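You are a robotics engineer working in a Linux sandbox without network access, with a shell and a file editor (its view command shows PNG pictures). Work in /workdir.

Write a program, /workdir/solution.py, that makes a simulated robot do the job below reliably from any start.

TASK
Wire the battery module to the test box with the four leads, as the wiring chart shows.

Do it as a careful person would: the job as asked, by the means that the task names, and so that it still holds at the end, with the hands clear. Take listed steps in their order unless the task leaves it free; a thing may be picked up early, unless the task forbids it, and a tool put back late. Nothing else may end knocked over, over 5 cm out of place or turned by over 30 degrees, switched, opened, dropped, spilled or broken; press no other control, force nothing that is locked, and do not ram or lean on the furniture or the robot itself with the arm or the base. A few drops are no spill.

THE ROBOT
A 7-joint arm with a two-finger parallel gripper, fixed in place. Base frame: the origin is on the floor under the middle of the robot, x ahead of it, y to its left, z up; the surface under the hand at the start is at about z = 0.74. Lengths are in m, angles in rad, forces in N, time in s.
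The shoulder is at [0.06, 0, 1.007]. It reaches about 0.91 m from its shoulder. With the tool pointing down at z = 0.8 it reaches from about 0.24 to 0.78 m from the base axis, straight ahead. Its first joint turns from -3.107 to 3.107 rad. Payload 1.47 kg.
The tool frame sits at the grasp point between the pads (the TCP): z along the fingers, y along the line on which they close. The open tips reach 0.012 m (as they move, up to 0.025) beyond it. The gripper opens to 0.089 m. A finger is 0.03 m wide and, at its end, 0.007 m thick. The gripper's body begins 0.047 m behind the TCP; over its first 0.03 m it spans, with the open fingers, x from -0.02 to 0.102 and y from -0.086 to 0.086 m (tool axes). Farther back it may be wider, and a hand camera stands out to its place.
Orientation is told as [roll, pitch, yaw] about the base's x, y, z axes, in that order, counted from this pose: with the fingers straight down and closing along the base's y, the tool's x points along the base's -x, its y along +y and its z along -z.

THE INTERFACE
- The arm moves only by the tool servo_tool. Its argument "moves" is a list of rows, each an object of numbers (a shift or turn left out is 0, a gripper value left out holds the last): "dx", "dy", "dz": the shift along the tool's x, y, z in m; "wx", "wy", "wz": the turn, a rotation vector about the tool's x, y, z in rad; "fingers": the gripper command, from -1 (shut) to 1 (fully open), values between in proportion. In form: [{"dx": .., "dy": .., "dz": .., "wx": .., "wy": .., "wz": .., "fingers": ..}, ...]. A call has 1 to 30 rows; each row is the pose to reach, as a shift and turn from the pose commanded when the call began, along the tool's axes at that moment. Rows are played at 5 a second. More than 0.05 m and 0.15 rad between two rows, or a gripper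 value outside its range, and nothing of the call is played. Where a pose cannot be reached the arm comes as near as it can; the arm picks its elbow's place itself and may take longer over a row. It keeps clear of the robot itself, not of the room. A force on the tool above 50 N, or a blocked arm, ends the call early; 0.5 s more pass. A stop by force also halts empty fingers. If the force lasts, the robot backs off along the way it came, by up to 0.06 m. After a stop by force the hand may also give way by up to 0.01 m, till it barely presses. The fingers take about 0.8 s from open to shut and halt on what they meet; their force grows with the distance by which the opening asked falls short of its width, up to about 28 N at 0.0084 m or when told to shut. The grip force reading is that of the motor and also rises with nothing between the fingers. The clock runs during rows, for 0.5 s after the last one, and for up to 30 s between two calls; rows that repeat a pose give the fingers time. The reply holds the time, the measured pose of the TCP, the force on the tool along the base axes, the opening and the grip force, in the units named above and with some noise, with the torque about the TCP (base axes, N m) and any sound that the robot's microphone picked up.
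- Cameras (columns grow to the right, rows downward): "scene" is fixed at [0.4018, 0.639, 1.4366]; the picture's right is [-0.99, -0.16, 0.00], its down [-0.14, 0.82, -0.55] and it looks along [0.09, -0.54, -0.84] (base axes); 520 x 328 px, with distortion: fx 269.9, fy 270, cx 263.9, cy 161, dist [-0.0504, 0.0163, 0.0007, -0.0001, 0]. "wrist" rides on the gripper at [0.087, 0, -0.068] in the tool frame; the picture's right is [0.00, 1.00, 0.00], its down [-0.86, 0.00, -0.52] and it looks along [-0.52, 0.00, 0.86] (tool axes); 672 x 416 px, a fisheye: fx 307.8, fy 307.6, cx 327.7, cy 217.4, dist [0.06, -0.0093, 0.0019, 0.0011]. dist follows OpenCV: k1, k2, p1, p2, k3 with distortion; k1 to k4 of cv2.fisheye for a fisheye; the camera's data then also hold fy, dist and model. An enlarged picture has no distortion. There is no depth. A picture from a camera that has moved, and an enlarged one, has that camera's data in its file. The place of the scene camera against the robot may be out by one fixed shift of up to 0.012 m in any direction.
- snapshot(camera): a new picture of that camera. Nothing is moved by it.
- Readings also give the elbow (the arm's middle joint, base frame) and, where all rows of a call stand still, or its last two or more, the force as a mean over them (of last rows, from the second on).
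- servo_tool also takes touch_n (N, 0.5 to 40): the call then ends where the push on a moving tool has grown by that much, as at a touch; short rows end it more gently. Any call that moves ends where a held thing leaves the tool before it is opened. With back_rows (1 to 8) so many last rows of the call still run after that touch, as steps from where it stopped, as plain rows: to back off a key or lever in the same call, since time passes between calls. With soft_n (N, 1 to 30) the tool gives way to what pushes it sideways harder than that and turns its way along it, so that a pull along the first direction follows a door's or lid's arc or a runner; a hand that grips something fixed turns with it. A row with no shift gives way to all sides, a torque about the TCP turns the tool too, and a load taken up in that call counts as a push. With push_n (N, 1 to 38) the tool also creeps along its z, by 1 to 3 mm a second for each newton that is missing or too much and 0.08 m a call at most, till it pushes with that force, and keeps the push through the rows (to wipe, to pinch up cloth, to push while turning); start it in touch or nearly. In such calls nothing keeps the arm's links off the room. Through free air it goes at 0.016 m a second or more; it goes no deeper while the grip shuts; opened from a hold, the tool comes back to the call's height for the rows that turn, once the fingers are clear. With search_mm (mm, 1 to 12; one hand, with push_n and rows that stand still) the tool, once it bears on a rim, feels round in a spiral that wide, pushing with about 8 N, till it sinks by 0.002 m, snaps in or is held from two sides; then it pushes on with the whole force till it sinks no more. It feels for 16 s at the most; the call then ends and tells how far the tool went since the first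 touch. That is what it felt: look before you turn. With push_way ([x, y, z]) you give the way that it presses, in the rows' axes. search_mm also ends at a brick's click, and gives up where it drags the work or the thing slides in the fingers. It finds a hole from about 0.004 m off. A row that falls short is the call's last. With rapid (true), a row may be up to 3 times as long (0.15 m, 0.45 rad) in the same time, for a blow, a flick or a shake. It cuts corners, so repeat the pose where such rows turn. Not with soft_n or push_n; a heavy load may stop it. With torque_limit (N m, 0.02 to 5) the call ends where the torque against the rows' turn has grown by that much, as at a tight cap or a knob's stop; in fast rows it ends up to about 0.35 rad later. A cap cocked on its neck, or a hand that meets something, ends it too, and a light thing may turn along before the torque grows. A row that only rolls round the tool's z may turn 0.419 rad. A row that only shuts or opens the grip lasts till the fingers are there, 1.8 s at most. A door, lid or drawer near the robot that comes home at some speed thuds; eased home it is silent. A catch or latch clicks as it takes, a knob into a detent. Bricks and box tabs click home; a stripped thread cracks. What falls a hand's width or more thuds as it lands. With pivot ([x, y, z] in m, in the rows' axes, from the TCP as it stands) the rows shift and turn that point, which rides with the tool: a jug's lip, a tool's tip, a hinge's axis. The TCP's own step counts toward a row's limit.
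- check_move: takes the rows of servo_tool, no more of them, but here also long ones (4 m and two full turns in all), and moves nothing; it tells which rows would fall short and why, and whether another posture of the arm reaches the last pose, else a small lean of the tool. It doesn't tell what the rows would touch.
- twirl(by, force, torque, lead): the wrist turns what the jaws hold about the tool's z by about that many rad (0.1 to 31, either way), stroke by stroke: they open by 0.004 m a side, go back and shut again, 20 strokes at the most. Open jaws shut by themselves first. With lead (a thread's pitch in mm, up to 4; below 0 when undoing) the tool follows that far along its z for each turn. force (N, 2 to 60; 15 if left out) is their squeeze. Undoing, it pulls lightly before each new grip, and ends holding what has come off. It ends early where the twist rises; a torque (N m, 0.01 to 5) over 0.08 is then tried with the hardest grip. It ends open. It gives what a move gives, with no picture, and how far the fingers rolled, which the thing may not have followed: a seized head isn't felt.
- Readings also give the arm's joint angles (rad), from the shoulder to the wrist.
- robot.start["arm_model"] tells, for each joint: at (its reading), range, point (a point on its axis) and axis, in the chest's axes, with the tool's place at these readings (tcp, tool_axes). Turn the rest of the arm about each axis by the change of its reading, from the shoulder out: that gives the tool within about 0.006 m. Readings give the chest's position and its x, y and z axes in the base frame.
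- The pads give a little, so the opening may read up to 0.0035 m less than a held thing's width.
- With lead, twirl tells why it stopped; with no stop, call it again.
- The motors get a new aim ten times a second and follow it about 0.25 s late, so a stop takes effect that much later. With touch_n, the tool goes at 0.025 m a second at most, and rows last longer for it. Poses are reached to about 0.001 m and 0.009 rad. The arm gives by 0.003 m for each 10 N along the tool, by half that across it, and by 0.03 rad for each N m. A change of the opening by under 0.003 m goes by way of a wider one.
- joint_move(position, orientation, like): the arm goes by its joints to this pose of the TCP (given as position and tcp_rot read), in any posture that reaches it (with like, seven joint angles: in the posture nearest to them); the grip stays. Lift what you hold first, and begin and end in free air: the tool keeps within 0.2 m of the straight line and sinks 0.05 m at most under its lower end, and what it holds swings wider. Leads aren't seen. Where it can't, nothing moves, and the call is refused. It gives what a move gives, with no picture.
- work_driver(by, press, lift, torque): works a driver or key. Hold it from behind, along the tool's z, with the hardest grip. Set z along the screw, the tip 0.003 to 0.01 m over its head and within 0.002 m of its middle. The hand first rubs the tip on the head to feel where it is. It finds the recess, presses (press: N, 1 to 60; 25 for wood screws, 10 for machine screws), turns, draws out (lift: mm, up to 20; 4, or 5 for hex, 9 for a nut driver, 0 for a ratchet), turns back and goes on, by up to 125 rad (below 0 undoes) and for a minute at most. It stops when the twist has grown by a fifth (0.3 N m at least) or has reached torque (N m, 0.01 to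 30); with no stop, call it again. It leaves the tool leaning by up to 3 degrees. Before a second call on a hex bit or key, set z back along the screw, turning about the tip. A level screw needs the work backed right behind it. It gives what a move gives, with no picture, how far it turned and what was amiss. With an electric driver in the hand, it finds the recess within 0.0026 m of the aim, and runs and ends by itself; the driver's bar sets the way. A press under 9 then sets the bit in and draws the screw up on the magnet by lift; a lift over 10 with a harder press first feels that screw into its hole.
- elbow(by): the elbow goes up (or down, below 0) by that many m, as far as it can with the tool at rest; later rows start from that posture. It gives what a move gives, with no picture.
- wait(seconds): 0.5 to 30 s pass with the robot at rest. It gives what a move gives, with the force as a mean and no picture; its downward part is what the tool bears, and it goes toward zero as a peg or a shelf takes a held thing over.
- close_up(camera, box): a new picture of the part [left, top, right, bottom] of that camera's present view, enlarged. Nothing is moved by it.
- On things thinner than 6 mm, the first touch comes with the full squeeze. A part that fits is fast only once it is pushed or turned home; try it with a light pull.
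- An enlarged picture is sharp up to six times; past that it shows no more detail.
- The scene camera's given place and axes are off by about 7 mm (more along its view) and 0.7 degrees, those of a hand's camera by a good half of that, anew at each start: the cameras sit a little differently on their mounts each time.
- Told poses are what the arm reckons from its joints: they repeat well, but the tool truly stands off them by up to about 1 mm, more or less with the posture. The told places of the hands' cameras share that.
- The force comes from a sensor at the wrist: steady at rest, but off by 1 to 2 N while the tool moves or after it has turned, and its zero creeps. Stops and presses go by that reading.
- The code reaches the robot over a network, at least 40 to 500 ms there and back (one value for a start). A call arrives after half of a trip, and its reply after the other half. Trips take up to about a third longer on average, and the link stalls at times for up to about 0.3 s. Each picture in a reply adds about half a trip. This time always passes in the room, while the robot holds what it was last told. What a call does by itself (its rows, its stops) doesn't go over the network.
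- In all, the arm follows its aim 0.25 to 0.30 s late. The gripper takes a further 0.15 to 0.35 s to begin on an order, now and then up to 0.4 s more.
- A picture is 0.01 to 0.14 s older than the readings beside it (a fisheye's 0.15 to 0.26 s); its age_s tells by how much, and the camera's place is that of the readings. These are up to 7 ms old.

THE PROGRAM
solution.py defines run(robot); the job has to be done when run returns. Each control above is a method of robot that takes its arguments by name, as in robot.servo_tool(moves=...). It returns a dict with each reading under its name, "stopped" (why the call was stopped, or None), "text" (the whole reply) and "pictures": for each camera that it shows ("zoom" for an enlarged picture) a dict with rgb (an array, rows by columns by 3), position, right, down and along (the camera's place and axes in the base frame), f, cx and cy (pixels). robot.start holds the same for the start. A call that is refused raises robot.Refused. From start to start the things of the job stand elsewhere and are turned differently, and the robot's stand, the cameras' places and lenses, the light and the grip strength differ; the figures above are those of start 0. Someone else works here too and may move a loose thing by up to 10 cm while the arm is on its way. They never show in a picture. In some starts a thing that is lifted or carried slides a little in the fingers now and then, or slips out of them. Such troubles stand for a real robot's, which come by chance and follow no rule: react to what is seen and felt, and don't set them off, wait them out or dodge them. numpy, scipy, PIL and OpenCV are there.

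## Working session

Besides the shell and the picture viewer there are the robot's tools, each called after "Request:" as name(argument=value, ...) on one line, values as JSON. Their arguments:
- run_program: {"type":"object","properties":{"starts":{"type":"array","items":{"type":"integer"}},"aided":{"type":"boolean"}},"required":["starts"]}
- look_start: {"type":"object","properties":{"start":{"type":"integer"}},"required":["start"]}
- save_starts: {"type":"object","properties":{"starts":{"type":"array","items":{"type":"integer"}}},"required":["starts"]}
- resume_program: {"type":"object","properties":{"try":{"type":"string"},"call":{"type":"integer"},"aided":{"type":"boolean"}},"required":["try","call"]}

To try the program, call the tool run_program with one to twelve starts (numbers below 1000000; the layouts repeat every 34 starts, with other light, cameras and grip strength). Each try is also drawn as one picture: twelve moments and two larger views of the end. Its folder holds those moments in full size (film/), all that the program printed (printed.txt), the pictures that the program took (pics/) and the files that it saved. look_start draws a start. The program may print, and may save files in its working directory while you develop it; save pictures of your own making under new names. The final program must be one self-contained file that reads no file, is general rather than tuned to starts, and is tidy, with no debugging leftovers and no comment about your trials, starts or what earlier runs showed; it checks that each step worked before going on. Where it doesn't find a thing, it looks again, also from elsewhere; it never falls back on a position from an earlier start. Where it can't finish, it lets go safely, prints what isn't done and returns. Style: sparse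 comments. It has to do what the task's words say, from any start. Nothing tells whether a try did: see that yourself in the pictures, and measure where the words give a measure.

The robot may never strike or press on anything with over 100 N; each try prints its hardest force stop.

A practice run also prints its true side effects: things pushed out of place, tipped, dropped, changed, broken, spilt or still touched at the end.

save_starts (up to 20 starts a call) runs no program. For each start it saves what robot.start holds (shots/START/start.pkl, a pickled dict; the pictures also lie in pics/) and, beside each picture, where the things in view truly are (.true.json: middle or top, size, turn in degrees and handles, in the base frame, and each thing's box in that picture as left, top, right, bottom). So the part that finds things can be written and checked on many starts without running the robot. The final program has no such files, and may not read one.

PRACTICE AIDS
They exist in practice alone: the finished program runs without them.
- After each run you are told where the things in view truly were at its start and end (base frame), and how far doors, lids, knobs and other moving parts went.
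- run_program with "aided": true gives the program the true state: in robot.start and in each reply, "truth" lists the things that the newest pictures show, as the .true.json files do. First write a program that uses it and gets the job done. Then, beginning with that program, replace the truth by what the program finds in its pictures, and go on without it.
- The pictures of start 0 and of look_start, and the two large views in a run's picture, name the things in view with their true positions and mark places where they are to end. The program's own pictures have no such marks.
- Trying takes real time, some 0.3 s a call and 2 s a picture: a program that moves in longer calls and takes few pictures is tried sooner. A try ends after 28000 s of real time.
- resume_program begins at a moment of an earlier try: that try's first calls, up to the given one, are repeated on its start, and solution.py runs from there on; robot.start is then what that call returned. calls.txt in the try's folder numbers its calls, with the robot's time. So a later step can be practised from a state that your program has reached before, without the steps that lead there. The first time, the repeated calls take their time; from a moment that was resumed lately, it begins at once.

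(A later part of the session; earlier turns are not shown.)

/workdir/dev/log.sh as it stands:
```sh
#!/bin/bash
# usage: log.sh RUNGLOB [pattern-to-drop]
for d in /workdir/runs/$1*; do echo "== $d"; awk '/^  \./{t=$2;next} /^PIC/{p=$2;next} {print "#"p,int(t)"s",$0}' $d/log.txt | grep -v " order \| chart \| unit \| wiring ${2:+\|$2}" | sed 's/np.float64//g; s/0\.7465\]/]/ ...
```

Request:
run_program(starts=[16,7,33], aided=true)

```text
start 16: the program ran to its end; ended at 1032 s after 389 calls; force stops 0; side effects: none; picture: runs/013_start16/film.png
truly, at the start (base frame, m): red test lead middle [0.56, 0.388, 0.742]; red test plug middle [0.712, 0.4, 0.746], turned -93.0 degrees; red test plug middle [0.71, 0.356, 0.746], turned -93.0 degrees; black test lead middle [0.457, 0.343, 0.742]; black test plug middle [0.607, 0.317, 0.746], turned -107.0 degrees; black test plug middle [0.594, 0.275, 0.746], turned -109.0 degrees; yellow test lead middle [0.531, -0.451, 0.744]; yellow test plug middle [0.654, -0.361, 0.746], turned -61.0 degrees; yellow test plug middle [0.676, -0.398, 0.746], turned -67.0 degrees; blue test lead middle [0.516, -0.417, 0.743]; blue test plug middle [0.665, -0.449, 0.747], turned -112.0 degrees; blue test plug middle [0.651, -0.491, 0.746], turned -107.0 degrees; test box middle [0.613, -0.2, 0.798], turned -111.0 degrees; battery module middle [0.53, 0.082, 0.784], turned -75.0 degrees
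truly, at the end (base frame, m): red test lead middle [0.457, 0.075, 0.807]; red test plug middle [0.566, -0.104, 0.785], turned -112.0 degrees; red test plug middle [0.448, 0.085, 0.785], turned -75.0 degrees; black test lead middle [0.417, -0.018, 0.763]; black test plug middle [0.473, -0.008, 0.785], turned -74.0 degrees; black test plug middle [0.549, -0.149, 0.785], turned 69.0 degrees; yellow test lead middle [0.443, -0.158, 0.761]; yellow test plug middle [0.531, -0.307, 0.746], turned 36.0 degrees; yellow test plug middle [0.53, -0.194, 0.785], turned 69.0 degrees; blue test lead middle [0.391, -0.105, 0.748]; blue test plug middle [0.461, 0.038, 0.785], turned -91.0 degrees; blue test plug middle [0.514, -0.239, 0.785], turned -112.0 degrees; test box middle [0.613, -0.2, 0.798], turned -111.0 degrees; battery module middle [0.53, 0.082, 0.784], turned -75.0 degrees
the black plug is not where it was seen
the red plug is not where it was seen
the yellow plug is not where it was seen
7 plugged

start 7: the program ran to its end; ended at 818 s after 328 calls; force stops 0; side effects: none; picture: runs/013_start7/film.png
truly, at the start (base frame, m): red test lead middle [0.407, 0.475, 0.742]; red test plug middle [0.548, 0.417, 0.746], turned -121.0 degrees; red test plug middle [0.526, 0.379, 0.746], turned -121.0 degrees; black test lead middle [0.393, 0.27, 0.742]; black test plug middle [0.54, 0.315, 0.746], turned -81.0 degrees; black test plug middle [0.547, 0.272, 0.746], turned -81.0 degrees; yellow test lead middle [0.43, -0.332, 0.743]; yellow test plug middle [0.589, -0.335, 0.746], turned -100.0 degrees; yellow test plug middle [0.57, -0.353, 0.747], turned -82.0 degrees; blue test lead middle [0.516, -0.415, 0.744]; blue test plug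 middle [0.661, -0.441, 0.746], turned -104.0 degrees; blue test plug middle [0.657, -0.486, 0.746], turned -113.0 degrees; test box middle [0.57, -0.162, 0.798], turned -89.0 degrees; battery module middle [0.583, 0.106, 0.784], turned -82.0 degrees
truly, at the end (base frame, m): red test lead middle [0.401, -0.016, 0.762]; red test plug middle [0.503, 0.119, 0.785], turned -82.0 degrees; red test plug middle [0.491, -0.09, 0.785], turned -90.0 degrees; black test lead middle [0.379, -0.041, 0.764]; black test plug middle [0.516, 0.024, 0.785], turned -82.0 degrees; black test plug middle [0.492, -0.139, 0.785], turned -89.0 degrees; yellow test lead middle [0.462, -0.241, 0.746]; yellow test plug middle [0.562, -0.318, 0.746], turned 70.0 degrees; yellow test plug middle [0.497, -0.403, 0.746], turned 12.0 degrees; blue test lead middle [0.443, -0.092, 0.774]; blue test plug middle [0.509, 0.072, 0.785], turned -82.0 degrees; blue test plug middle [0.493, -0.235, 0.785], turned -90.0 degrees; test box middle [0.57, -0.161, 0.798], turned -89.0 degrees; battery module middle [0.583, 0.106, 0.784], turned -82.0 degrees
the black plug is not where it was seen
the black plug is not where it was seen
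the black plug is not where it was seen
the black plug is not where it was seen
there is no room to take the yellow plug
6 plugged

start 33: the program ran to its end; ended at 796 s after 328 calls; force stops 0; side effects: none; picture: runs/013_start33/film.png
truly, at the start (base frame, m): red test lead middle [0.55, 0.422, 0.742]; red test plug middle [0.698, 0.461, 0.746], turned -84.0 degrees; red test plug middle [0.703, 0.417, 0.746], turned -84.0 degrees; black test lead middle [0.557, 0.28, 0.742]; black test plug middle [0.682, 0.249, 0.746], turned -79.0 degrees; black test plug middle [0.69, 0.206, 0.746], turned -79.0 degrees; yellow test lead middle [0.629, -0.335, 0.742]; yellow test plug middle [0.781, -0.315, 0.746], turned -91.0 degrees; yellow test plug middle [0.781, -0.359, 0.746], turned -91.0 degrees; blue test lead middle [0.472, -0.519, 0.742]; blue test plug middle [0.596, -0.429, 0.746], turned -62.0 degrees; blue test plug middle [0.617, -0.467, 0.746], turned -62.0 degrees; battery module middle [0.542, 0.142, 0.784], turned -72.0 degrees; test box middle [0.609, -0.136, 0.798], turned -109.0 degrees
truly, at the end (base frame, m): red test lead middle [0.397, 0.022, 0.744]; red test plug middle [0.559, -0.042, 0.785], turned -109.0 degrees; red test plug middle [0.46, 0.14, 0.785], turned -71.0 degrees; black test lead middle [0.557, 0.28, 0.742]; black test plug middle [0.682, 0.249, 0.746], turned -79.0 degrees; black test plug middle [0.69, 0.206, 0.746], turned -79.0 degrees; yellow test lead middle [0.39, 0.009, 0.756]; yellow test plug middle [0.527, -0.133, 0.785], turned -109.0 degrees; yellow test plug middle [0.445, 0.186, 0.785], turned -71.0 degrees; blue test lead middle [0.386, -0.053, 0.742]; blue test plug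 middle [0.512, -0.178, 0.785], turned -109.0 degrees; blue test plug middle [0.475, 0.095, 0.785], turned -71.0 degrees; battery module middle [0.542, 0.142, 0.784], turned -72.0 degrees; test box middle [0.609, -0.136, 0.798], turned -109.0 degrees; notepad middle [0.92, 0.44, 0.744], turned -3.0 degrees
the black plug is not where it was seen
the black plug is not where it was seen
the black plug is not where it was seen
the black plug is not where it was seen
the black plug is not where it was seen
the red plug is not where it was seen
the socket for the red lead is not in sight
the black plug is not where it was seen
6 plugged
```

```bash
cd /workdir; dev/log.sh 013_start16 " scan"
```

```text
== /workdir/runs/013_start16
#9 54s mount [.0008 .0047 -.0042 -.0042 -.0001 .0007] .0001223 23 ('module', array([.5291, .0822, .7842]), (-74.7)) ('box', array([ .6128, -.1992,  .7975]), (-11.6))
#12 76s CHOICE black module [.6051 .3189 ] (.0, .08, .0, .008, .024, .0) .5927 True
#13 90s grasp [.6053 .3175 ] -16.81 free .7441 [.0444 .0025 .999] 1 ((.0, .08, .0, .008, .024, .0), .59, True)
#14 128s held black [-.0086 -0. .0207] .0128 change [-.0008 .0003 0. .0024 -.0046 .0026] .8554
#14 128s hole [-0. .0004 -.0004] tip 0
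#14 135s in [.0043 -.0003 -.0006] False
#14 137s pushed {} [-.0003 -.0003 -.0002] True
#14 144s CHOICE black box [.5923 .2754 ] (.0, .18, .0, .008, .024, .0) .1012 True
#15 159s TROUBLE the black plug is not where it was seen
#16 166s CHOICE black box [.603 .2516 ] (.0, .08, -.3, .004, .024, .0) .9113 True
#17 176s grasp [.6039 .2514 ] 28.03 free .7447 [.0219 -.0442 .9988] .9545 ((.0, .08, -.3, .004, .024, .0), .96, True)
#18 213s held black [-.0046 -0. .0274] .0124 change [.0003 .0005 0. .0334 -.0204 -.0055] .8
#18 213s hole [0. .0002 -.0001] tip 0
#18 220s in [.0027 .0009 -.0002] False
#18 222s pushed {} [-.0017 .0002 .0001] True
#18 229s CHOICE red module [.7064 .3556 ] (.0, .18, .0, .008, .024, .0) .251 True
#19 238s grasp [.7081 .3561 ] -3.256 free .7454 [.0049 -.0057 1.] 1 ((.0, .18, .0, .008, .02, .002), .96, True)
#20 282s held red [-.0083 -0. .0232] .0128 change [.0019 .0003 -.0011 .0201 -.0515 .0031] .9286
#20 282s hole [-0. .0002 -.0003] tip 0
#20 288s in [.0031 .0004 .0002] False
#20 291s pushed {} [-.0026 .0001 .0019] True
#20 297s CHOICE red box [.7099 .4001 ] (.0, .18, .0, .008, .024, .0) .02222 True
#21 312s TROUBLE the red plug is not where it was seen
#22 319s CHOICE red box [.669 .3477 ] (.0, .18, .0, .008, .024, .0) .2918 True
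#23 328s grasp [.6682 .3481 ] 37.63 free .7455 [-.0025 -.0225 .9997] 1 ((.0, .18, .0, .004, .02, .002), .99, True)
#24 367s held red [-.0043 -0. .0223] .0128 change [-.0002 .0007 .0001 -0. -.0051 .0008] .9759
#24 367s hole [-0. .0005 .0002] tip 0
#24 374s in [.0039 -.0002 .0001] False
#24 376s pushed {} [-.0006 -.0005 .0002] True
#24 383s CHOICE blue box [.6498 -.491 ] (.0, .18, .0, .008, .024, .0) .02933 True
#25 397s grasp [.6495 -.4896 ] -16.86 free .745 [.0116 -.0024 .9999] 1 ((.0, .18, .0, .004, .02, -.002), 1.0, True)
#26 431s held blue [-.0047 0. .0232] .0128 change [-.0001 .0004 -.0003 -.0066 -.0096 .0042] .9157
#26 431s hole [-0. .0002 -.0001] tip 0
#26 438s in [.0036 .0001 -.0002] False
#26 440s pushed {} [-.0008 0. -.0002] True
#26 447s CHOICE blue module [.6632 -.4478 ] (.0, .18, .0, .008, .024, .0) .02222 True
#27 456s grasp [.6589 -.4279 ] -3.14 free .7455 [.0016 .0114 .9999] 1 ((.0, .18, .0, .004, .02, -.002), .74, True)
#28 505s held blue [-.0056 0. .0232] .0132 change [.0034 .0006 -.002 .0186 -.0593 .0061] .881
#28 505s hole [-0. .0003 0.] tip 0
#28 513s in [.0016 .0005 .0006] False
#28 515s pushed {} [-.0039 .0003 .0014] True
#28 522s CHOICE yellow box [.6705 -.393 ] (.0, .18, .0, .008, .02, -.002) .279 True
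#29 532s TROUBLE the yellow plug is not where it was seen
#34 563s trace yellow 4 24
#34 563s FETCH yellow end [.6079 -.3577 ] pinch [.4499 -.2365 .7683] -.7476 (.0, .0, .0, .0, .022, .0) 2.227 slack .4876 .3005 goal [.4254 -.0811 ]
#35 605s CHOICE yellow box [.4607 -.2664 ] (.0, .08, .3, .004, .024, .0) 1.009 True
#36 617s grasp [.4619 -.2682 ] -93.61 free .7453 [-.0768 .2298 .9702] .9655 ((.0, .08, .3, .004, .017, .0), 2.03, True)
#37 641s held yellow [-.0053 0. .0271] .0128 change [.0063 .0006 .0002 -.0356 -.0222 .0075] .7558
#37 641s hole [-0. .0005 -.0002] tip 0
#37 649s in [.0028 -.0006 .0001] False
#37 651s pushed {} [-.0021 -.0006 .0008] True
#42 689s trace yellow 4 29
#42 689s FETCH yellow end [.5538 -.3135 ] pinch [.449 -.1573 .7757] -.3866 (3.141592653589793, -.15, .0, .0, .022, .0) 2.407 slack .4885 .2855 goal [.4557 -.171 ]
#48 759s trace yellow 4 29
#48 759s FETCH yellow end [.554 -.3133 ] pinch [.4224 -.1499 .7649] -.5027 (3.141592653589793, .0, .0, .0, .022, .0) 2.297 slack .46 .3159 goal [.4557 -.171 ]
#55 837s trace yellow 4 35
#55 837s FETCH yellow end [.5532 -.3135 ] pinch [.4525 -.1612 .7873] -.8605 (.0, .0, .0, .0, .022, .0) 2.479 slack .4738 .2807 goal [.4557 -.171 ]
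#61 908s trace yellow 4 29
#61 908s FETCH yellow end [.5534 -.3136 ] pinch [.3862 -.1198 .7442] -.2002 (3.141592653589793, .0, .0, .0, .022, .0) 2.749 slack .5657 .384 goal [.4557 -.171 ]
#68 989s trace yellow 4 31
#68 989s FETCH yellow end [.5541 -.3152 ] pinch [.4514 -.2197 .7425] -.7886 (.0, .0, .0, .0, .022, .0) 2.887 slack .2489 .2104 goal [.4254 -.0811 ]
```

```bash
cd /workdir && wc -l src/*.py && cat src/h_job.py
```

```text
  157 src/a_geom.py
  161 src/b_units.py
  118 src/c_chart.py
  260 src/d_plugs.py
   31 src/e_hand.py
  107 src/f_arm.py
  242 src/g_plan.py
  494 src/h_job.py
   37 src/z_dbg.py
 1607 total


KINDS = ("module", "box")

# Where the camera looks down from: ahead of and left of the chart, height, then the tool's yaw and lean.
LOOKOUTS = [(-0.25, 0.41, 0.36, -1.57, -0.35), (-0.14, 0.0, 0.41, 3.14, -0.45), (-0.25, -0.41, 0.36, 1.57, -0.35),
            (-0.4, 0.0, 0.33, 0.15, -0.3), (-0.17, 0.24, 0.33, 2.6, -0.45), (-0.17, -0.24, 0.33, -2.6, -0.45),
            (-0.38, 0.25, 0.3, -0.3, -0.3), (-0.38, -0.25, 0.3, 0.3, -0.3)]


class Job:
    def __init__(self, robot):
        self.robot, self.arm = robot, Arm(robot)
        self.planner = Planner(self.arm)
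        self.units, self.mount = self.planner.units, np.zeros(6)
        self.lens = View(robot.start["pictures"]["wrist"])
        self.lens_pose = self.arm.position, self.arm.axes
        self.wiring, self.plugged, self.loose, self.ghosts = {}, set(), [], []
        self.overhead, self.views = None, collections.deque(maxlen=len(LOOKOUTS))
        self.failures, self.doubted, self.misses = collections.Counter(), set(), []

    def view(self, points=None):
        """The hand camera's picture, enlarged around the points if there are any."""
        if points is None:
            picture = self.robot.snapshot(camera="wrist")["pictures"]["wrist"]
        else:
            local = (np.reshape(points, (-1, 3)) - self.arm.position) @ self.arm.axes
            flat = self.lens.project(self.lens_pose[0] + local @ self.lens_pose[1].T)
            size = np.minimum(np.maximum(np.ptp(flat, axis=0), 100), self.lens.size)
            low = np.clip((flat.min(0) + flat.max(0) - size) / 2, 0, self.lens.size - size)
            picture = self.robot.close_up(camera="wrist", box=[int(v) for v in (*low, *(low + size))])["pictures"]["zoom"]
        record(self)  # DBG
        return View(picture, self.mount)

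    def hand_blocks(self):
        return [block.carried(self.arm.position, self.arm.axes).grown(0.002) for block in finger_blocks(self.arm.opening)]

    def travel(self, joints):
        """Bring the empty hand to a posture, by way of higher and nearer ones if need be."""
        def raised(posture):
            position, axes, _ = self.arm.forward(posture)
            place = np.r_[position[:2] * min(1.0, 0.5 / np.linalg.norm(position[:2])), 1.05]
            found = self.arm.posture(place, tool_axes(np.arctan2(-axes[1, 0], -axes[0, 0])), posture[6])
            return found[0] if found else np.array([posture[0], -0.1, 0.0, 1.9, 0.0, 1.15, posture[6]])

        first, last = raised(self.arm.joints), raised(joints)
        for stops in ([], [last], [first], [first, last]):
            way = [self.arm.joints, *stops, joints]
            if len(stops) == 2 or all(self.planner.is_open(a, b) for a, b in zip(way, way[1:])):
                if all(self.arm.jump(stop) for stop in way[1:]):
                    return
                first = raised(self.arm.joints)
        raise Trouble("no way to the next pose")

    def look_from(self, camera, yaw, lean):
        """Put the camera at this place, or as near it as the arm reaches with room to spare."""
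        axes = tool_axes(yaw, lean)
        for nearer in np.arange(0.0, 0.25, 0.02):
            position = camera - axes @ CAMERA - nearer * heading(np.arctan2(camera[1], camera[0]))
            options = [found for roll in (2.0, -2.0) if (found := self.arm.posture(position, axes, roll))]
            if options and hand_clearance(position, axes, RELEASE, self.planner.blocks()) > 0.03:
                self.travel(min(options, key=lambda found: 20 * found[1] + abs(found[0][6] - self.arm.joints[6]))[0])
                self.arm.play([(self.arm.position, self.arm.axes)], 0.002, rest=2)
                return
        raise Trouble("the view can't be reached")

    def locate_chart(self):
        side = np.sign(self.arm.joints[6])
        for left, height in ((0.0, 1.17), (0.12, 1.12), (-0.12, 1.12)):
            self.look_from(np.array([0.33, left - 0.03, height]), 0.2 * side, 0.75)
            view = self.view()
            view.cover(self.hand_blocks())
            chart = find_chart(view)
            if chart:
                view = self.view(chart.at([-0.23, 0.23, 0.23, -0.23], [-0.05, -0.05, 0.2, 0.2]))
                chart = refine_chart(view, chart)
            if chart:
                self.planner.chart = chart
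                yield view

    def locate_units(self):
        chart, side = self.planner.chart, np.sign(self.arm.joints[6])
        for left, ahead, height in ((0.0, -0.56, 0.29), (0.12, -0.5, 0.22), (-0.12, -0.5, 0.22), (0.0, -0.5, 0.33)):
            camera = chart.on_bench(ahead, left, height)
            camera[0] = max(camera[0], 0.25)
            self.look_from(camera, np.arctan2(camera[1], camera[0]) + 0.2 * side, 0.45)
            for kind, unit in find_units(self.view(), chart).items():
                self.units.setdefault(kind, unit)
            if len(self.units) == 2:
                return
        raise Trouble("the module and the test box were not both found")

    def measure_units(self):
        """Look at each socket row from several sides. This places the units and the camera on its mount."""
        sightings, faces = [], {}
        for kind in KINDS if self.arm.joints[6] < 0 else KINDS[::-1]:
            unit, side = self.units[kind], 1 if kind == "box" else -1
            for k, (yaw, lean, slope) in enumerate(((0.1, 0.45, 0.62), (0.0, 0.0, 1.0), (0.75, 0.15, 0.9), (0.4, 0.3, 0.75))):
                if k == 3 and sum(s[1] == kind for s in sightings) >= 10:
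                    break
                yaw = unit.yaw + side * yaw
                self.look_from(unit.middle + 0.22 * (np.sin(slope) * UP - np.cos(slope) * heading(yaw)), yaw, lean)
                view = self.view(unit.at([-0.105, 0.105] * 2, [-0.02, -0.02, 0.04, 0.04]))
                faces.setdefault(kind, view)
                pixels = [find_disc(view, unit, index, 0.004 if k else 0.012) for index in range(4)]
                fresh = [(view, kind, index, pixel) for index, pixel in enumerate(pixels) if pixel is not None]
                if len(fresh) > 2:
                    adjust([unit], fresh, self.mount, False)
                sightings += fresh
            if sum(s[1] == kind for s in sightings) < 6:
                self.units.pop(kind)
                raise Trouble(f"the sockets of the {kind} are unclear")
        self.mount, error = adjust(list(self.units.values()), sightings, self.mount, True)
        note("mount", self.mount, error, len(sightings), *[(k, u.block().centre.round(4), round(np.degrees(u.yaw) - 90, 1)) for k, u in self.units.items()])  # DBG
        if error > 0.0012:
            self.mount = np.zeros(6)
            self.units.clear()
            raise Trouble("the views of the sockets disagree")
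        for kind, unit in self.units.items():
            faces[kind].remount(self.mount)
            unit.face = label_band(faces[kind], unit, np.zeros((1, 3)))[0]
        return {kind: panel_words(faces[kind], unit) for kind, unit in self.units.items()}

    def study(self):
        """Find the chart and the units, and read which lead goes where."""
        labels = None
        for view in self.locate_chart():
            if labels is None:
                self.locate_units()
                labels = self.measure_units()
                if any(word is None for words in labels.values() for word in words):
                    raise Trouble("the labels are unclear")
            view.remount(self.mount)
            self.planner.chart = refine_chart(view, self.planner.chart) or self.planner.chart
            self.wiring = read_chart(view, self.planner.chart, labels) or {}
            note("wiring", self.wiring)  # DBG
            if self.wiring:
                return
        raise Trouble("the chart could not be read")

    def seat(self, colour, kind):
        unit = self.units[kind]
        return Plug(colour, unit.at(SOCKET_OFFSETS[self.wiring[colour, kind]], 0.0, -BODY[0]), turn(unit.yaw * UP))

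    def relocate(self, kind):
        """Find a unit anew by its lettering, in case it was moved."""
        unit, side = self.units[kind], 1 if kind == "box" else -1
        for distance, slope, aside in ((0.33, 0.85, 0.1), (0.24, 0.7, 0.1), (0.33, 0.8, 0.5), (0.24, 0.7, 0.1)):
            yaw = unit.yaw + side * aside
            self.look_from(unit.middle + distance * (np.sin(slope) * UP - np.cos(slope) * heading(yaw)), yaw, 0.35)
            view = self.view()
            view.cover(self.hand_blocks())
            pose, fit = match_panel(view, unit, [(0.009, 0.003, 0.04, 0.04), (0.003, 0.0005, 0.03, 0.005)])
            if fit < 0.85:
                pose, fit = match_panel(view, unit, [(0.12, 0.004, 0.48, 0.06), (0.004, 0.001, 0.06, 0.01)])
            note("panel", kind, pose, fit)  # DBG
            if fit > 0.7 and np.abs(pose * [1, 1, 0.1]).max() < 0.003:
                return
            if fit > 0.7:
                unit.middle, unit.yaw = unit.at(pose[1], 0.0, pose[0]), unit.yaw + pose[2]

    def anchor(self, colour):
        return next((self.seat(colour, kind).centre for kind in KINDS if (colour, kind) in self.plugged), None)

    def mark(self, colour, kind, home):
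        (self.plugged.add if home else self.plugged.discard)((colour, kind))
        self.planner.seats = [(kind, self.wiring[colour, kind]) for colour, kind in self.plugged]

    def scan(self, points=None):
        """Find the loose plugs in a new picture and remember them."""
        view = self.view(points)
        view.cover(self.hand_blocks())
        self.views.append(copy.deepcopy(view))
        view.cover([block.grown(0.002) for block in self.planner.blocks()])
        self.overhead = Overhead(view, self.planner.chart)
        self.forget([plug for plug in self.loose if self.overhead.lacks(plug) or not self.open_ends(plug.colour)])
        found = [plug for plug in self.overhead.plugs() if self.open_ends(plug.colour)]
        for plug in found:
            same = [old for old in self.known(plug.colour) if np.linalg.norm(old.centre - plug.centre) < 0.012]
            ghost = any(np.linalg.norm(plug.centre - ghost) < 0.01 for ghost in self.ghosts)
            if plug.trust > (4.4 if ghost else 3.8) and all(plug.blur < 1.5 * old.blur for old in same):
                self.forget(same)
                self.loose.append(plug)
        note("scan", *[f"{p.colour}{p.centre[:2].round(3)} {np.degrees(p.yaw):.0f} t{p.trust:.1f} q{p.quality:.2f};" for p in found])  # DBG
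        return found

    def survey(self, lookouts, until=lambda: False):
        """Scan from these (camera, yaw, lean) in turn."""
        self.views.clear()
        for lookout in lookouts:
            with contextlib.suppress(Trouble):
                self.look_from(*lookout)
                self.scan()
            if until():
                return

    def lookouts(self, count):
        """Views over the whole bench, the nearest first."""
        places = [(self.planner.chart.on_bench(*lookout[:3]), *lookout[3:]) for lookout in LOOKOUTS[:count]]
        return sorted(places, key=lambda place: np.linalg.norm(place[0] - self.arm.position))

    def known(self, colour):
        return [plug for plug in self.loose if plug.colour == colour]

    def forget(self, plugs):
        self.loose = [plug for plug in self.loose if plug not in plugs]

    def open_ends(self, colour):
        return [kind for kind in KINDS if (colour, kind) not in self.plugged]

    def plan(self, plug, kind, others, overhead=None):
        worst = 1.4 + 0.2 * min(self.failures[plug.colour], 4) + 0.8 * bool(overhead)
        return self.planner.grasp(plug, self.units[kind], self.wiring[plug.colour, kind], others, worst, overhead)

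    def pick(self, grasp, kind):
        """Take a plug after a close look at it, and tell how it sits in the hand."""
        arm, plug = self.arm, grasp.plug
        self.travel(grasp.joints)
        for _ in range(3):
            arm.reach(grasp.short_of(HOVER), grasp.axes, opening=grasp.opening, rest=0)
            camera = grasp.short_of(LOOK) + grasp.axes @ CAMERA
            if clearance(np.linspace(camera, plug.place([-0.03, 0, 0]), 40), self.planner.blocks()) > 0.008:
                self.descend(grasp.short_of(LOOK))
            self.forget([plug])
            seen = self.scan(plug.place(lattice([-0.055, 0.045], [-0.06, 0.06], [0.0])))
            match = [new for new in seen if new.colour == plug.colour and np.linalg.norm(new.centre - plug.centre) < 0.06]
            if not match:
                self.ghosts.append(plug.centre)
                raise Trouble(f"the {plug.colour} plug is not where it was seen")
            plug = min(match, key=lambda new: np.linalg.norm(new.centre - plug.centre))
            free = fit_plug(self.overhead.view, plug, 3 * LYING, 0.0015)
            if free.centre[2] > plug.centre[2] + 0.003 and free.quality > max(plug.quality - 0.02, 0.85):
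                plug.centre = free.centre
            better = self.plan(plug, kind, seen, self.overhead)
            note("grasp", plug.centre, np.degrees(plug.yaw), "free", free.centre[2], free.axes[2], free.quality, better and (better.args, float(round(better.cost, 2)), better.direct))  # DBG
            if not better:
                self.misses += 2 * [plug.centre]
                raise Trouble(f"there is no room to take the {plug.colour} plug")
            steady = (np.linalg.norm(angle_between(grasp.axes, better.axes)) < 0.45 and abs(better.joints[6] - grasp.joints[6]) < 1
                      and np.linalg.norm(better.position - grasp.position) < 0.025)
            if not steady:
                arm.reach(grasp.short_of(HOVER))
                self.travel(better.joints)
            grasp = better
            if steady:
                break
        self.close_in(grasp)
        held = Plug(plug.colour, (plug.centre - arm.position) @ arm.axes * [1, 0, 1], grasp.held.axes)
        self.forget([plug])
        if pad_cover(held) > 0.22:
            arm.grip(0.0)
        if not self.holds_plug():
            self.misses.append(plug.centre)
            self.let_go()
            raise Trouble(f"the {plug.colour} plug was missed")
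        arm.reach(grasp.short_of(LOOK + 0.01), step=0.02, rest=0)
        return held

    def close_in(self, grasp, deeper=0.0):
        arm = self.arm
        start = LOOK if arm.position[2] < grasp.short_of(LOOK + 0.03)[2] else HOVER
        arm.reach(grasp.short_of(start), grasp.axes, opening=grasp.opening, rest=0)
        self.descend(grasp.short_of(0.02))
        miss = np.clip(grasp.short_of(0.02) - arm.position, -0.002, 0.002)
        arm.follow(grasp.short_of(-deeper) + miss, step=0.003, touch_n=4)

    def holds_plug(self):
        return 0.0105 < self.arm.opening < 0.0148

    def descend(self, position, axes=None):
        self.arm.reach(position, axes, step=0.005, touch_n=7, rest=1)

    def carry(self, held, centre, yaw):
        """Bring the held plug to a place above centre."""
        poses = self.planner.sweep(held.centre, centre, tool_pose(held, centre, yaw)[1], (0.085, 0.115, 0.15))
        if not self.arm.play(poses, touch_n=8):
            raise Trouble(f"the {held.colour} lead was held up on the way")
        if not self.holds_plug():
            raise Trouble(f"the {held.colour} plug slipped out")

    def measure_held(self, held, view):
        """Where the plug really sits between the pads."""
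        arm = self.arm
        guess = held.carried(arm.position, arm.axes)
        changes = [[slid, 0, sunk, 0, angle, 0] for slid, sunk in ((0.0, 0.0), (0.0, -0.004), (0.005, 0.0), (-0.005, 0.0))
                   for angle in (0.0, -0.25, 0.25)]
        best = best_fit(view, guess, changes, IN_HAND, (arm.opening - 0.0007) / 0.0128)
        change = np.r_[(best.centre - guess.centre) @ guess.axes, angle_between(guess.axes, best.axes)]  # DBG
        note("held", held.colour, held.centre, arm.opening, "change", change, best.quality)  # DBG
        record_held(held)  # DBG
        return best.carried(-arm.position @ arm.axes, arm.axes.T) if best.quality > 0.4 else held

    def insert(self, held, kind):
        """Bring the held plug before its socket, line it up by sight and push it home."""
        arm, unit, index = self.arm, self.units[kind], self.wiring[held.colour, kind]
        socket = unit.sockets()[index]
        self.doubted.add(kind)
        self.carry(held, socket - 0.065 * unit.inward, unit.yaw)
        seated = held
        for _ in range(3):
            self.descend(*seat_pose(seated, unit, index, 0.03))
            around = held.carried(arm.position, arm.axes).place(lattice([-0.035, 0.035], [-0.015, 0.015], [0.0]))
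            view = self.view(np.vstack([around.reshape(-1, 3), socket - 0.016 * UP, socket + 0.016 * UP]))
            hole = find_hole(view, unit, index)
            if hole is None or not self.holds_plug():
                raise Trouble(f"the socket for the {held.colour} lead is not in sight")
            held = self.measure_held(held, view)
            seated = self.planner.seating(held, unit, index)
            if seated is None:
                self.doubted.discard(kind)
                arm.reach(arm.position - 0.03 * unit.inward + 0.04 * UP)
                return self.lay_down(held, kind)
            home, axes = seat_pose(seated, unit, index)
            mouth = hole - axes @ held.place([PIN_TIP, 0.0, 0.0])
            note("hole", (hole - socket) @ turn(unit.yaw * UP), "tip", angle_between(held.axes, seated.axes)[1])  # DBG
            arm.reach(mouth - 0.007 * unit.inward, axes, step=0.008, rest=1)
            arm.reach(mouth - 0.005 * unit.inward, axes, rest=1)
            if self.push_home(mouth + 0.003 * unit.inward, home + hole - socket, unit):
                self.mark(held.colour, kind, True)
                self.doubted.discard(kind)
                return self.let_go()
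            arm.reach(mouth - 0.01 * unit.inward, step=0.004, rest=0)
        raise Trouble(f"the {held.colour} plug would not go in")

    def push_home(self, entry, target, unit):
        """Push the held plug in till it snaps; the tool's places with the pin just entered and right home are given."""
        arm = self.arm
        arm.follow([entry, target, target + 0.003 * unit.inward], step=0.002, touch_n=10, rest=0)
        note("in", (target - arm.position) @ turn(unit.yaw * UP), arm.snapped())  # DBG
        for force in (18, 26):
            if arm.snapped():
                break
            feel = {"search_mm": 5} if (target - arm.position) @ unit.inward > 0.008 else {}
            arm.play([(arm.position, arm.axes)], rest=5, push_n=force, push_way=(unit.inward @ arm.axes).tolist(), **feel)
            note("pushed", feel, (target - arm.position) @ turn(unit.yaw * UP), arm.snapped())  # DBG
            if (target - arm.position) @ unit.inward > 0.008:
                break
        return arm.snapped()

    def let_go(self):
        arm = self.arm
        arm.follow(arm.position + np.clip(0.0002 * np.array(arm.reply["force"]), -0.003, 0.003), rest=0)
        arm.grip(max(RELEASE, arm.opening + 0.004))
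        arm.follow(arm.position - 0.02 * arm.axes[:, 2], step=0.01, rest=0)
        arm.follow(arm.position - max(BENCH_Z + 0.165 - arm.position[2], 0.0) * arm.axes[:, 2], rest=0)

    def set_down(self, grip, height):
        """Lower this point of the hand to a height over the bench, or till it bears, and let go."""
        arm = self.arm
        drop = (arm.position + arm.axes @ grip)[2] - BENCH_Z - height
        arm.follow(arm.position - drop * UP, step=0.005, touch_n=4, rest=0)
        self.let_go()
        self.scan()

    def lay_down(self, held, kind):
        """Put the held plug on a free part of the bench."""
        found = self.planner.free_spot(held, self.units[kind], self.wiring[held.colour, kind], self.loose, self.anchor(held.colour))
        note("lay", found)  # DBG
        if found:
            self.carry(held, *found)
        self.set_down(held.centre, BODY[2] + 0.0005)

    def fetch(self, colour):
        """Draw a plug that can't be taken where it is into the open, by its cable."""
        arm, planner, anchor = self.arm, self.planner, self.anchor(colour)
        if self.known(colour):
            end = max(self.known(colour), key=lambda plug: plug.trust).centre
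        else:
            points = np.array([piece.centre for piece, _ in self.trace(colour)])
            end = far_end(points, far_end(points, points[0]) if anchor is None else anchor)
        bearing, side = np.arctan2(end[1], end[0]), np.sign(arm.joints[6])
        middle = end * [1, 1, 0] - 0.07 * heading(bearing) * (np.linalg.norm(end[:2]) > 0.6) + (BENCH_Z + 0.33) * UP
        self.survey([(middle - 0.08 * heading(yaw), yaw, -0.35) for yaw in bearing + side * np.array([0.3, 1.6, 3.0, 4.6])])
        if self.choose(colour):
            return
        pieces = self.trace(colour)
        plug = min(self.known(colour), key=lambda plug: np.linalg.norm(plug.centre - end), default=None)
        end, tail = (plug.centre, plug.place([-0.02, 0.0, 0.0])) if plug else (end, end)
        lengths = along_cable([piece.centre for piece, _ in pieces], tail)
        grasp = planner.pinch(pieces, lengths, self.loose, self.overhead, self.misses)
        if not grasp:
            raise Trouble(f"the {colour} lead can't be reached")
        self.misses.append(grasp.plug.centre)
        length = lengths[[piece for piece, _ in pieces].index(grasp.plug)] + 0.02
        slack = min(length, 1.5 * np.linalg.norm(grasp.plug.centre - end))
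        goal = planner.drag_goal(grasp.plug.centre, end, slack, [other for other in self.loose if other.colour != colour], anchor)
        note("FETCH", colour, "end", end, "pinch", grasp.plug.centre, grasp.plug.yaw, grasp.args, grasp.cost, "slack", length, slack, "goal", goal)  # DBG
        self.travel(grasp.joints)
        self.close_in(grasp, 0.002)
        arm.grip(0.0)
        if not 0.0015 < arm.opening < 0.008:
            self.let_go()
            raise Trouble(f"the {colour} cable was missed")
        self.forget(self.known(colour))
        tip = FINGERTIP * UP
        arm.follow(grasp.short_of(0.03), step=0.005, touch_n=8, rest=0)
        swing = turn((np.arctan2(goal[1], goal[0]) - np.arctan2(arm.position[1], arm.position[0])) * UP)
        axes = swing @ tool_axes(grasp.plug.yaw + grasp.style[0])
        arm.play(planner.sweep(tip, goal, axes, (0.035, 0.06, 0.085, 0.115, 0.15)), touch_n=6)
        self.put_away()

    def trace(self, colour):
        pieces = cable_pieces(trace_cable(list(self.views), colour, self.planner.chart, self.planner.blocks()), colour)
        note("trace", colour, len(self.views), len(pieces))  # DBG
        if not pieces:
            raise Trouble(f"the {colour} lead is not in sight")
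        return pieces

    def put_away(self):
        """Lay down whatever is held, clear of the units, and draw the hand back."""
        arm, blocks = self.arm, self.planner.blocks()
        if arm.opening < 0.0015 or arm.reply["grasp_force"] < 8:
            if arm.position[2] < BENCH_Z + 0.15:
                self.let_go()
            if self.wiring:
                self.scan()
            return
        places = [arm.position + distance * heading(yaw) for distance in (0.0, 0.02, 0.04, 0.06)
                  for yaw in np.arctan2(arm.position[1], arm.position[0]) + np.pi * np.array([1.0, 0.75, 1.25, 0.5, 1.5])]
        lowered = [place * [1, 1, 0] + (BENCH_Z + FINGERTIP) * UP for place in places]
        fits = [place for place, low in zip(places, lowered) if self.planner.chart.bench_margin(low) > 0.04
                and clearance(low, blocks) > 0.05 and hand_clearance(low, arm.axes, RELEASE, blocks) > 0.005]
        if fits:
            arm.follow(fits[0], step=0.005, touch_n=10, rest=0)
        self.set_down(FINGERTIP * UP, 0.003)

    def choose(self, colour):
        """The best grasp on a plug of this lead, and the unit that it is to go to."""
        options = []
        for plug in self.known(colour):
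            if sum(np.linalg.norm(plug.centre - miss) < 0.012 for miss in self.misses) < 2:
                kind = min(self.open_ends(colour), key=lambda kind: np.linalg.norm(self.units[kind].middle - plug.centre))
                options += [(grasp, kind) for grasp in [self.plan(plug, kind, self.loose)] if grasp]
        return min(options, key=lambda option: option[0].cost + 2 * max(4.2 - option[0].plug.trust, 0), default=None)

    def next_colour(self):
        """One lead at a time. Short links go first, so that the long ones come to lie over them."""
        def rank(colour):
            spread = np.linalg.norm(self.seat(colour, "module").centre - self.seat(colour, "box").centre)
            return self.failures[colour] // 5, len(self.open_ends(colour)), spread

        return min((colour for colour in COLOURS if self.open_ends(colour)), key=rank)

    def check(self):
        """Look at every plug in its socket, and strike off those that are not home."""
        for kind in KINDS if self.arm.joints[6] < 0 else KINDS[::-1]:
            unit = self.units[kind]
            self.look_from(unit.at(0.0, 0.22, -0.05), unit.yaw + (0.3 if kind == "box" else -0.3), -0.1)
            view = self.view(unit.at([-0.1, 0.1] * 2, 0.0, [-0.06, -0.06, 0.01, 0.01]))
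            for colour in COLOURS:
                seat = self.seat(colour, kind)
                fit = fit_plug(view, seat, PLUGGED)
                note("check", colour, kind, (fit.centre - seat.centre) @ seat.axes, fit.quality, find_hole(view, unit, self.wiring[colour, kind]))  # DBG

    def step(self):
        if not self.wiring:
            self.study()
            self.survey(self.lookouts(3))
        while self.doubted:
            self.relocate(self.doubted.pop())
        colour = self.next_colour()
        self.failures[colour] += 1
        if not self.known(colour):
            self.survey(self.lookouts(len(LOOKOUTS)), until=lambda: self.known(colour))
            self.ghosts.clear()
        choice = self.choose(colour)
        if not choice:
            return self.fetch(colour)
        grasp, kind = choice
        note("CHOICE", colour, kind, grasp.plug.centre, grasp.args, grasp.cost, grasp.direct)  # DBG
        held = self.pick(grasp, kind)
        if self.planner.seat_strain(held, self.units[kind], self.wiring[colour, kind], self.arm.joints[6]) is None:
            self.lay_down(held, kind)
        else:
            self.insert(held, kind)
        if (colour, kind) in self.plugged:
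            self.failures[colour] = 0


def run(robot):
    begin()  # DBG
    job = Job(robot)
    for _ in range(16):
        try:
            if len(job.plugged) < 8:
                job.step()
            else:
                job.check()
                break
        except Trouble as trouble:
            note("TROUBLE", trouble)  # DBG
            print(trouble)  # DBG
            job.put_away()
    print(len(job.plugged), "plugged")
```

```bash
cd /workdir && ls runs && dev/log.sh 013_start7 " scan"
```

```text
002_start1
004_start7
005_start7
006_start7
007_start7
008_start1
008_start21
009_start1
009_start21
009_start22
009_start24
010_start7
011_start5
012_start5
013_start16
013_start33
013_start7
== /workdir/runs/013_start7
#8 40s mount [-.0023 .0033 .002 -.0032 -.001 .0012] .0001291 23 ('module', array([.5828, .106 , .7841]), (-82.3)) ('box', array([ .57  , -.1615,  .7977]), (-89.1))
#11 60s CHOICE black module [.5362 .3161 ] (.0, .18, .0, .008, .024, .0) .2921 True
#12 74s grasp [.5371 .3156 ] 8.897 free .7437 [.0549 -.0283 .9981] 1 ((.0, .18, .0, .008, .024, .0), .29, True)
#13 104s held black [-.0084 -0. .0229] .0128 change [-.0005 .0004 .0009 -.0028 -.0114 -.0067] .8072
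#13 104s hole [-0. .0005 0.] tip 0
#13 111s in [.0039 -.0001 -.0002] False
#13 113s pushed {} [-.0002 -.0005 -.0003] True
#13 119s CHOICE black box [.5441 .272 ] (.0, .08, -.15, .008, .02, .002) 1.321 False
#14 128s grasp [.5 .2645 ] 41.34 free .7466 [-.0066 -.0383 .9992] .9551 ((.0, .08, -.3, .004, .024, .0), 1.42, True)
#15 147s TROUBLE the black plug is not where it was seen
#16 152s CHOICE black box [.4993 .2623 ] (.0, .08, -.3, .004, .02, .002) 1.498 True
#17 161s TROUBLE the black plug is not where it was seen
#18 167s CHOICE black box [.4988 .2623 ] (.0, -.06, -.3, .004, .024, .0) 1.723 False
#19 185s TROUBLE the black plug is not where it was seen
#28 238s trace black 8 40
#32 264s CHOICE black box [.5013 .2623 ] (.0, .08, -.15, .008, .02, .002) 1.354 True
#33 279s TROUBLE the black plug is not where it was seen
#34 285s CHOICE red module [.5459 .4159 ] (.0, .18, .0, .008, .024, .0) .02222 True
#35 299s grasp [.5465 .4184 ] -3.69 free .745 [.0232 .0313 .9992] 1 ((.0, .18, .0, .004, .02, .002), .699999988079071, True)
#36 330s held red [-.0048 -0. .023] .0128 change [.0032 -.0001 -.0019 .0049 -.0671 -.0012] .8095
#36 330s hole [-0. -.0001 .0002] tip 0
#36 337s in [.0023 -.0002 .0007] False
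#36 339s pushed {} [.0001 -.0001 .0004] False
#36 340s pushed {} [-.0049 -.0003 .0023] True
#36 346s CHOICE red box [.524 .3803 ] (.0, .18, .0, .008, .024, .0) .4945 True
#37 355s grasp [.5185 .3747 ] 37.86 free .747 [-.0224 -.1458 .9891] .9775 ((.0, .18, .0, .008, .024, .0), .28, True)
#38 369s grasp [.5178 .3749 ] 39.31 free .7451 [.007 -.0162 .9998] 1 ((.0, .18, .0, .004, .02, .002), .95, True)
#39 406s held red [-.0046 -0. .0226] .0128 change [-.0003 -.0004 .0006 .0176 .0055 -.0357] .8095
#39 406s hole [0. .0004 -.0001] tip 0
#39 411s in [.0127 .0007 .0005] False
#39 415s pushed {'search_mm': 5} [-.0007 .0006 -.0021] True
#39 421s CHOICE blue box [.6569 -.487 ] (.0, .18, .0, .008, .024, .0) .02222 True
#40 430s grasp [.657 -.4848 ] -23.06 free .7458 [.0154 -.0054 .9999] 1 ((.0, .18, .0, .008, .024, .0), .93, True)
#41 462s held blue [-.0083 -0. .0239] .0128 change [.0003 .0002 -.0001 -.0116 -.0166 -.0015] .8333
#41 462s hole [-0. .0005 .0005] tip 0
#41 468s in [.002 -.0003 .0004] False
#41 470s pushed {} [-.0024 .0002 .0006] True
#41 476s CHOICE blue module [.6609 -.4396 ] (.0, .18, .0, .008, .024, .0) .2105 True
#42 484s grasp [.654 -.4385 ] -16.12 free .7453 [.0136 -.0073 .9999] 1 ((.0, .18, .0, .008, .02, .002), .75, True)
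#43 528s held blue [-.0095 -0. .024] .0128 change [-.0001 .0004 .0001 -.0078 -.0201 -.0105] .9643
#43 528s hole [0. .0007 .0002] tip 0
#43 533s in [.0101 -.0001 .0001] False
#43 537s pushed {'search_mm': 5} [-.0033 -.0004 -.0011] True
#43 543s CHOICE yellow box [.5694 -.3535 ] (.0, .08, .0, .012, .02, -.002) .4192 True
#44 553s grasp [.565 -.3141 ] -32.2 free .7469 [.0186 .1772 .984] 1 None
#44 553s TROUBLE there is no room to take the yellow plug
#45 561s CHOICE yellow box [.521 -.3081 ] (3.141592653589793, .38, .0, .008, .024, .0) 1.764 False
#46 568s grasp [.5198 -.3083 ] -67.98 free .7453 [-.1156 .0141 .9932] .9412 ((3.141592653589793, .38, .0, .004, .02, -.002), 2.34, False)
#46 585s lay (array([ .50147581, -.40852581,  .7465    ]), (-.9836084990922336))
#51 621s CHOICE yellow box [.5012 -.3967 ] (.0, -.06, .0, .008, .024, .0) 1.04 False
#52 635s grasp [.5007 -.3981 ] -8.01 free .7451 [.0083 -.0018 1.] 1 ((.0, .18, .0, .008, .02, -.002), 1.28, False)
#52 650s lay (array([ .50147581, -.40852581,  .7465    ]), (-.9836084990922336))
#53 666s CHOICE yellow box [.4968 -.4019 ] (.0, .18, .0, .008, .024, .0) .8222 False
#54 675s grasp [.4979 -.4027 ] -78.04 free .7446 [.0163 .0134 .9998] 1 ((.0, .18, .0, .008, .024, .0), 1.0, False)
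#54 689s lay (array([ .50147581, -.40852581,  .7465    ]), (-.9836084990922336))
#59 732s CHOICE black box [.4973 .2498 ] (.0, -.06, -.3, .008, .02, .002) 2.124 False
#60 749s grasp [.4994 .2641 ] 41.57 free .7467 [-.0157 -.0548 .9984] .9737 ((.0, .08, -.3, .004, .02, .002), 1.43, True)
#61 768s grasp [.4992 .2636 ] 41.73 free .7451 [.0209 -.0305 .9993] .9773 ((.0, .08, -.3, .004, .02, .002), 1.43, True)
#62 803s held black [-.0024 -0. .0252] .0136 change [.0006 .0005 -.0001 .025 .0368 -.004] .7952
#62 803s hole [-0. .0005 -.0004] tip 0
#62 810s in [.0019 .0003 .0004] False
#62 812s pushed {} [-.0013 .0005 .0009] True
```

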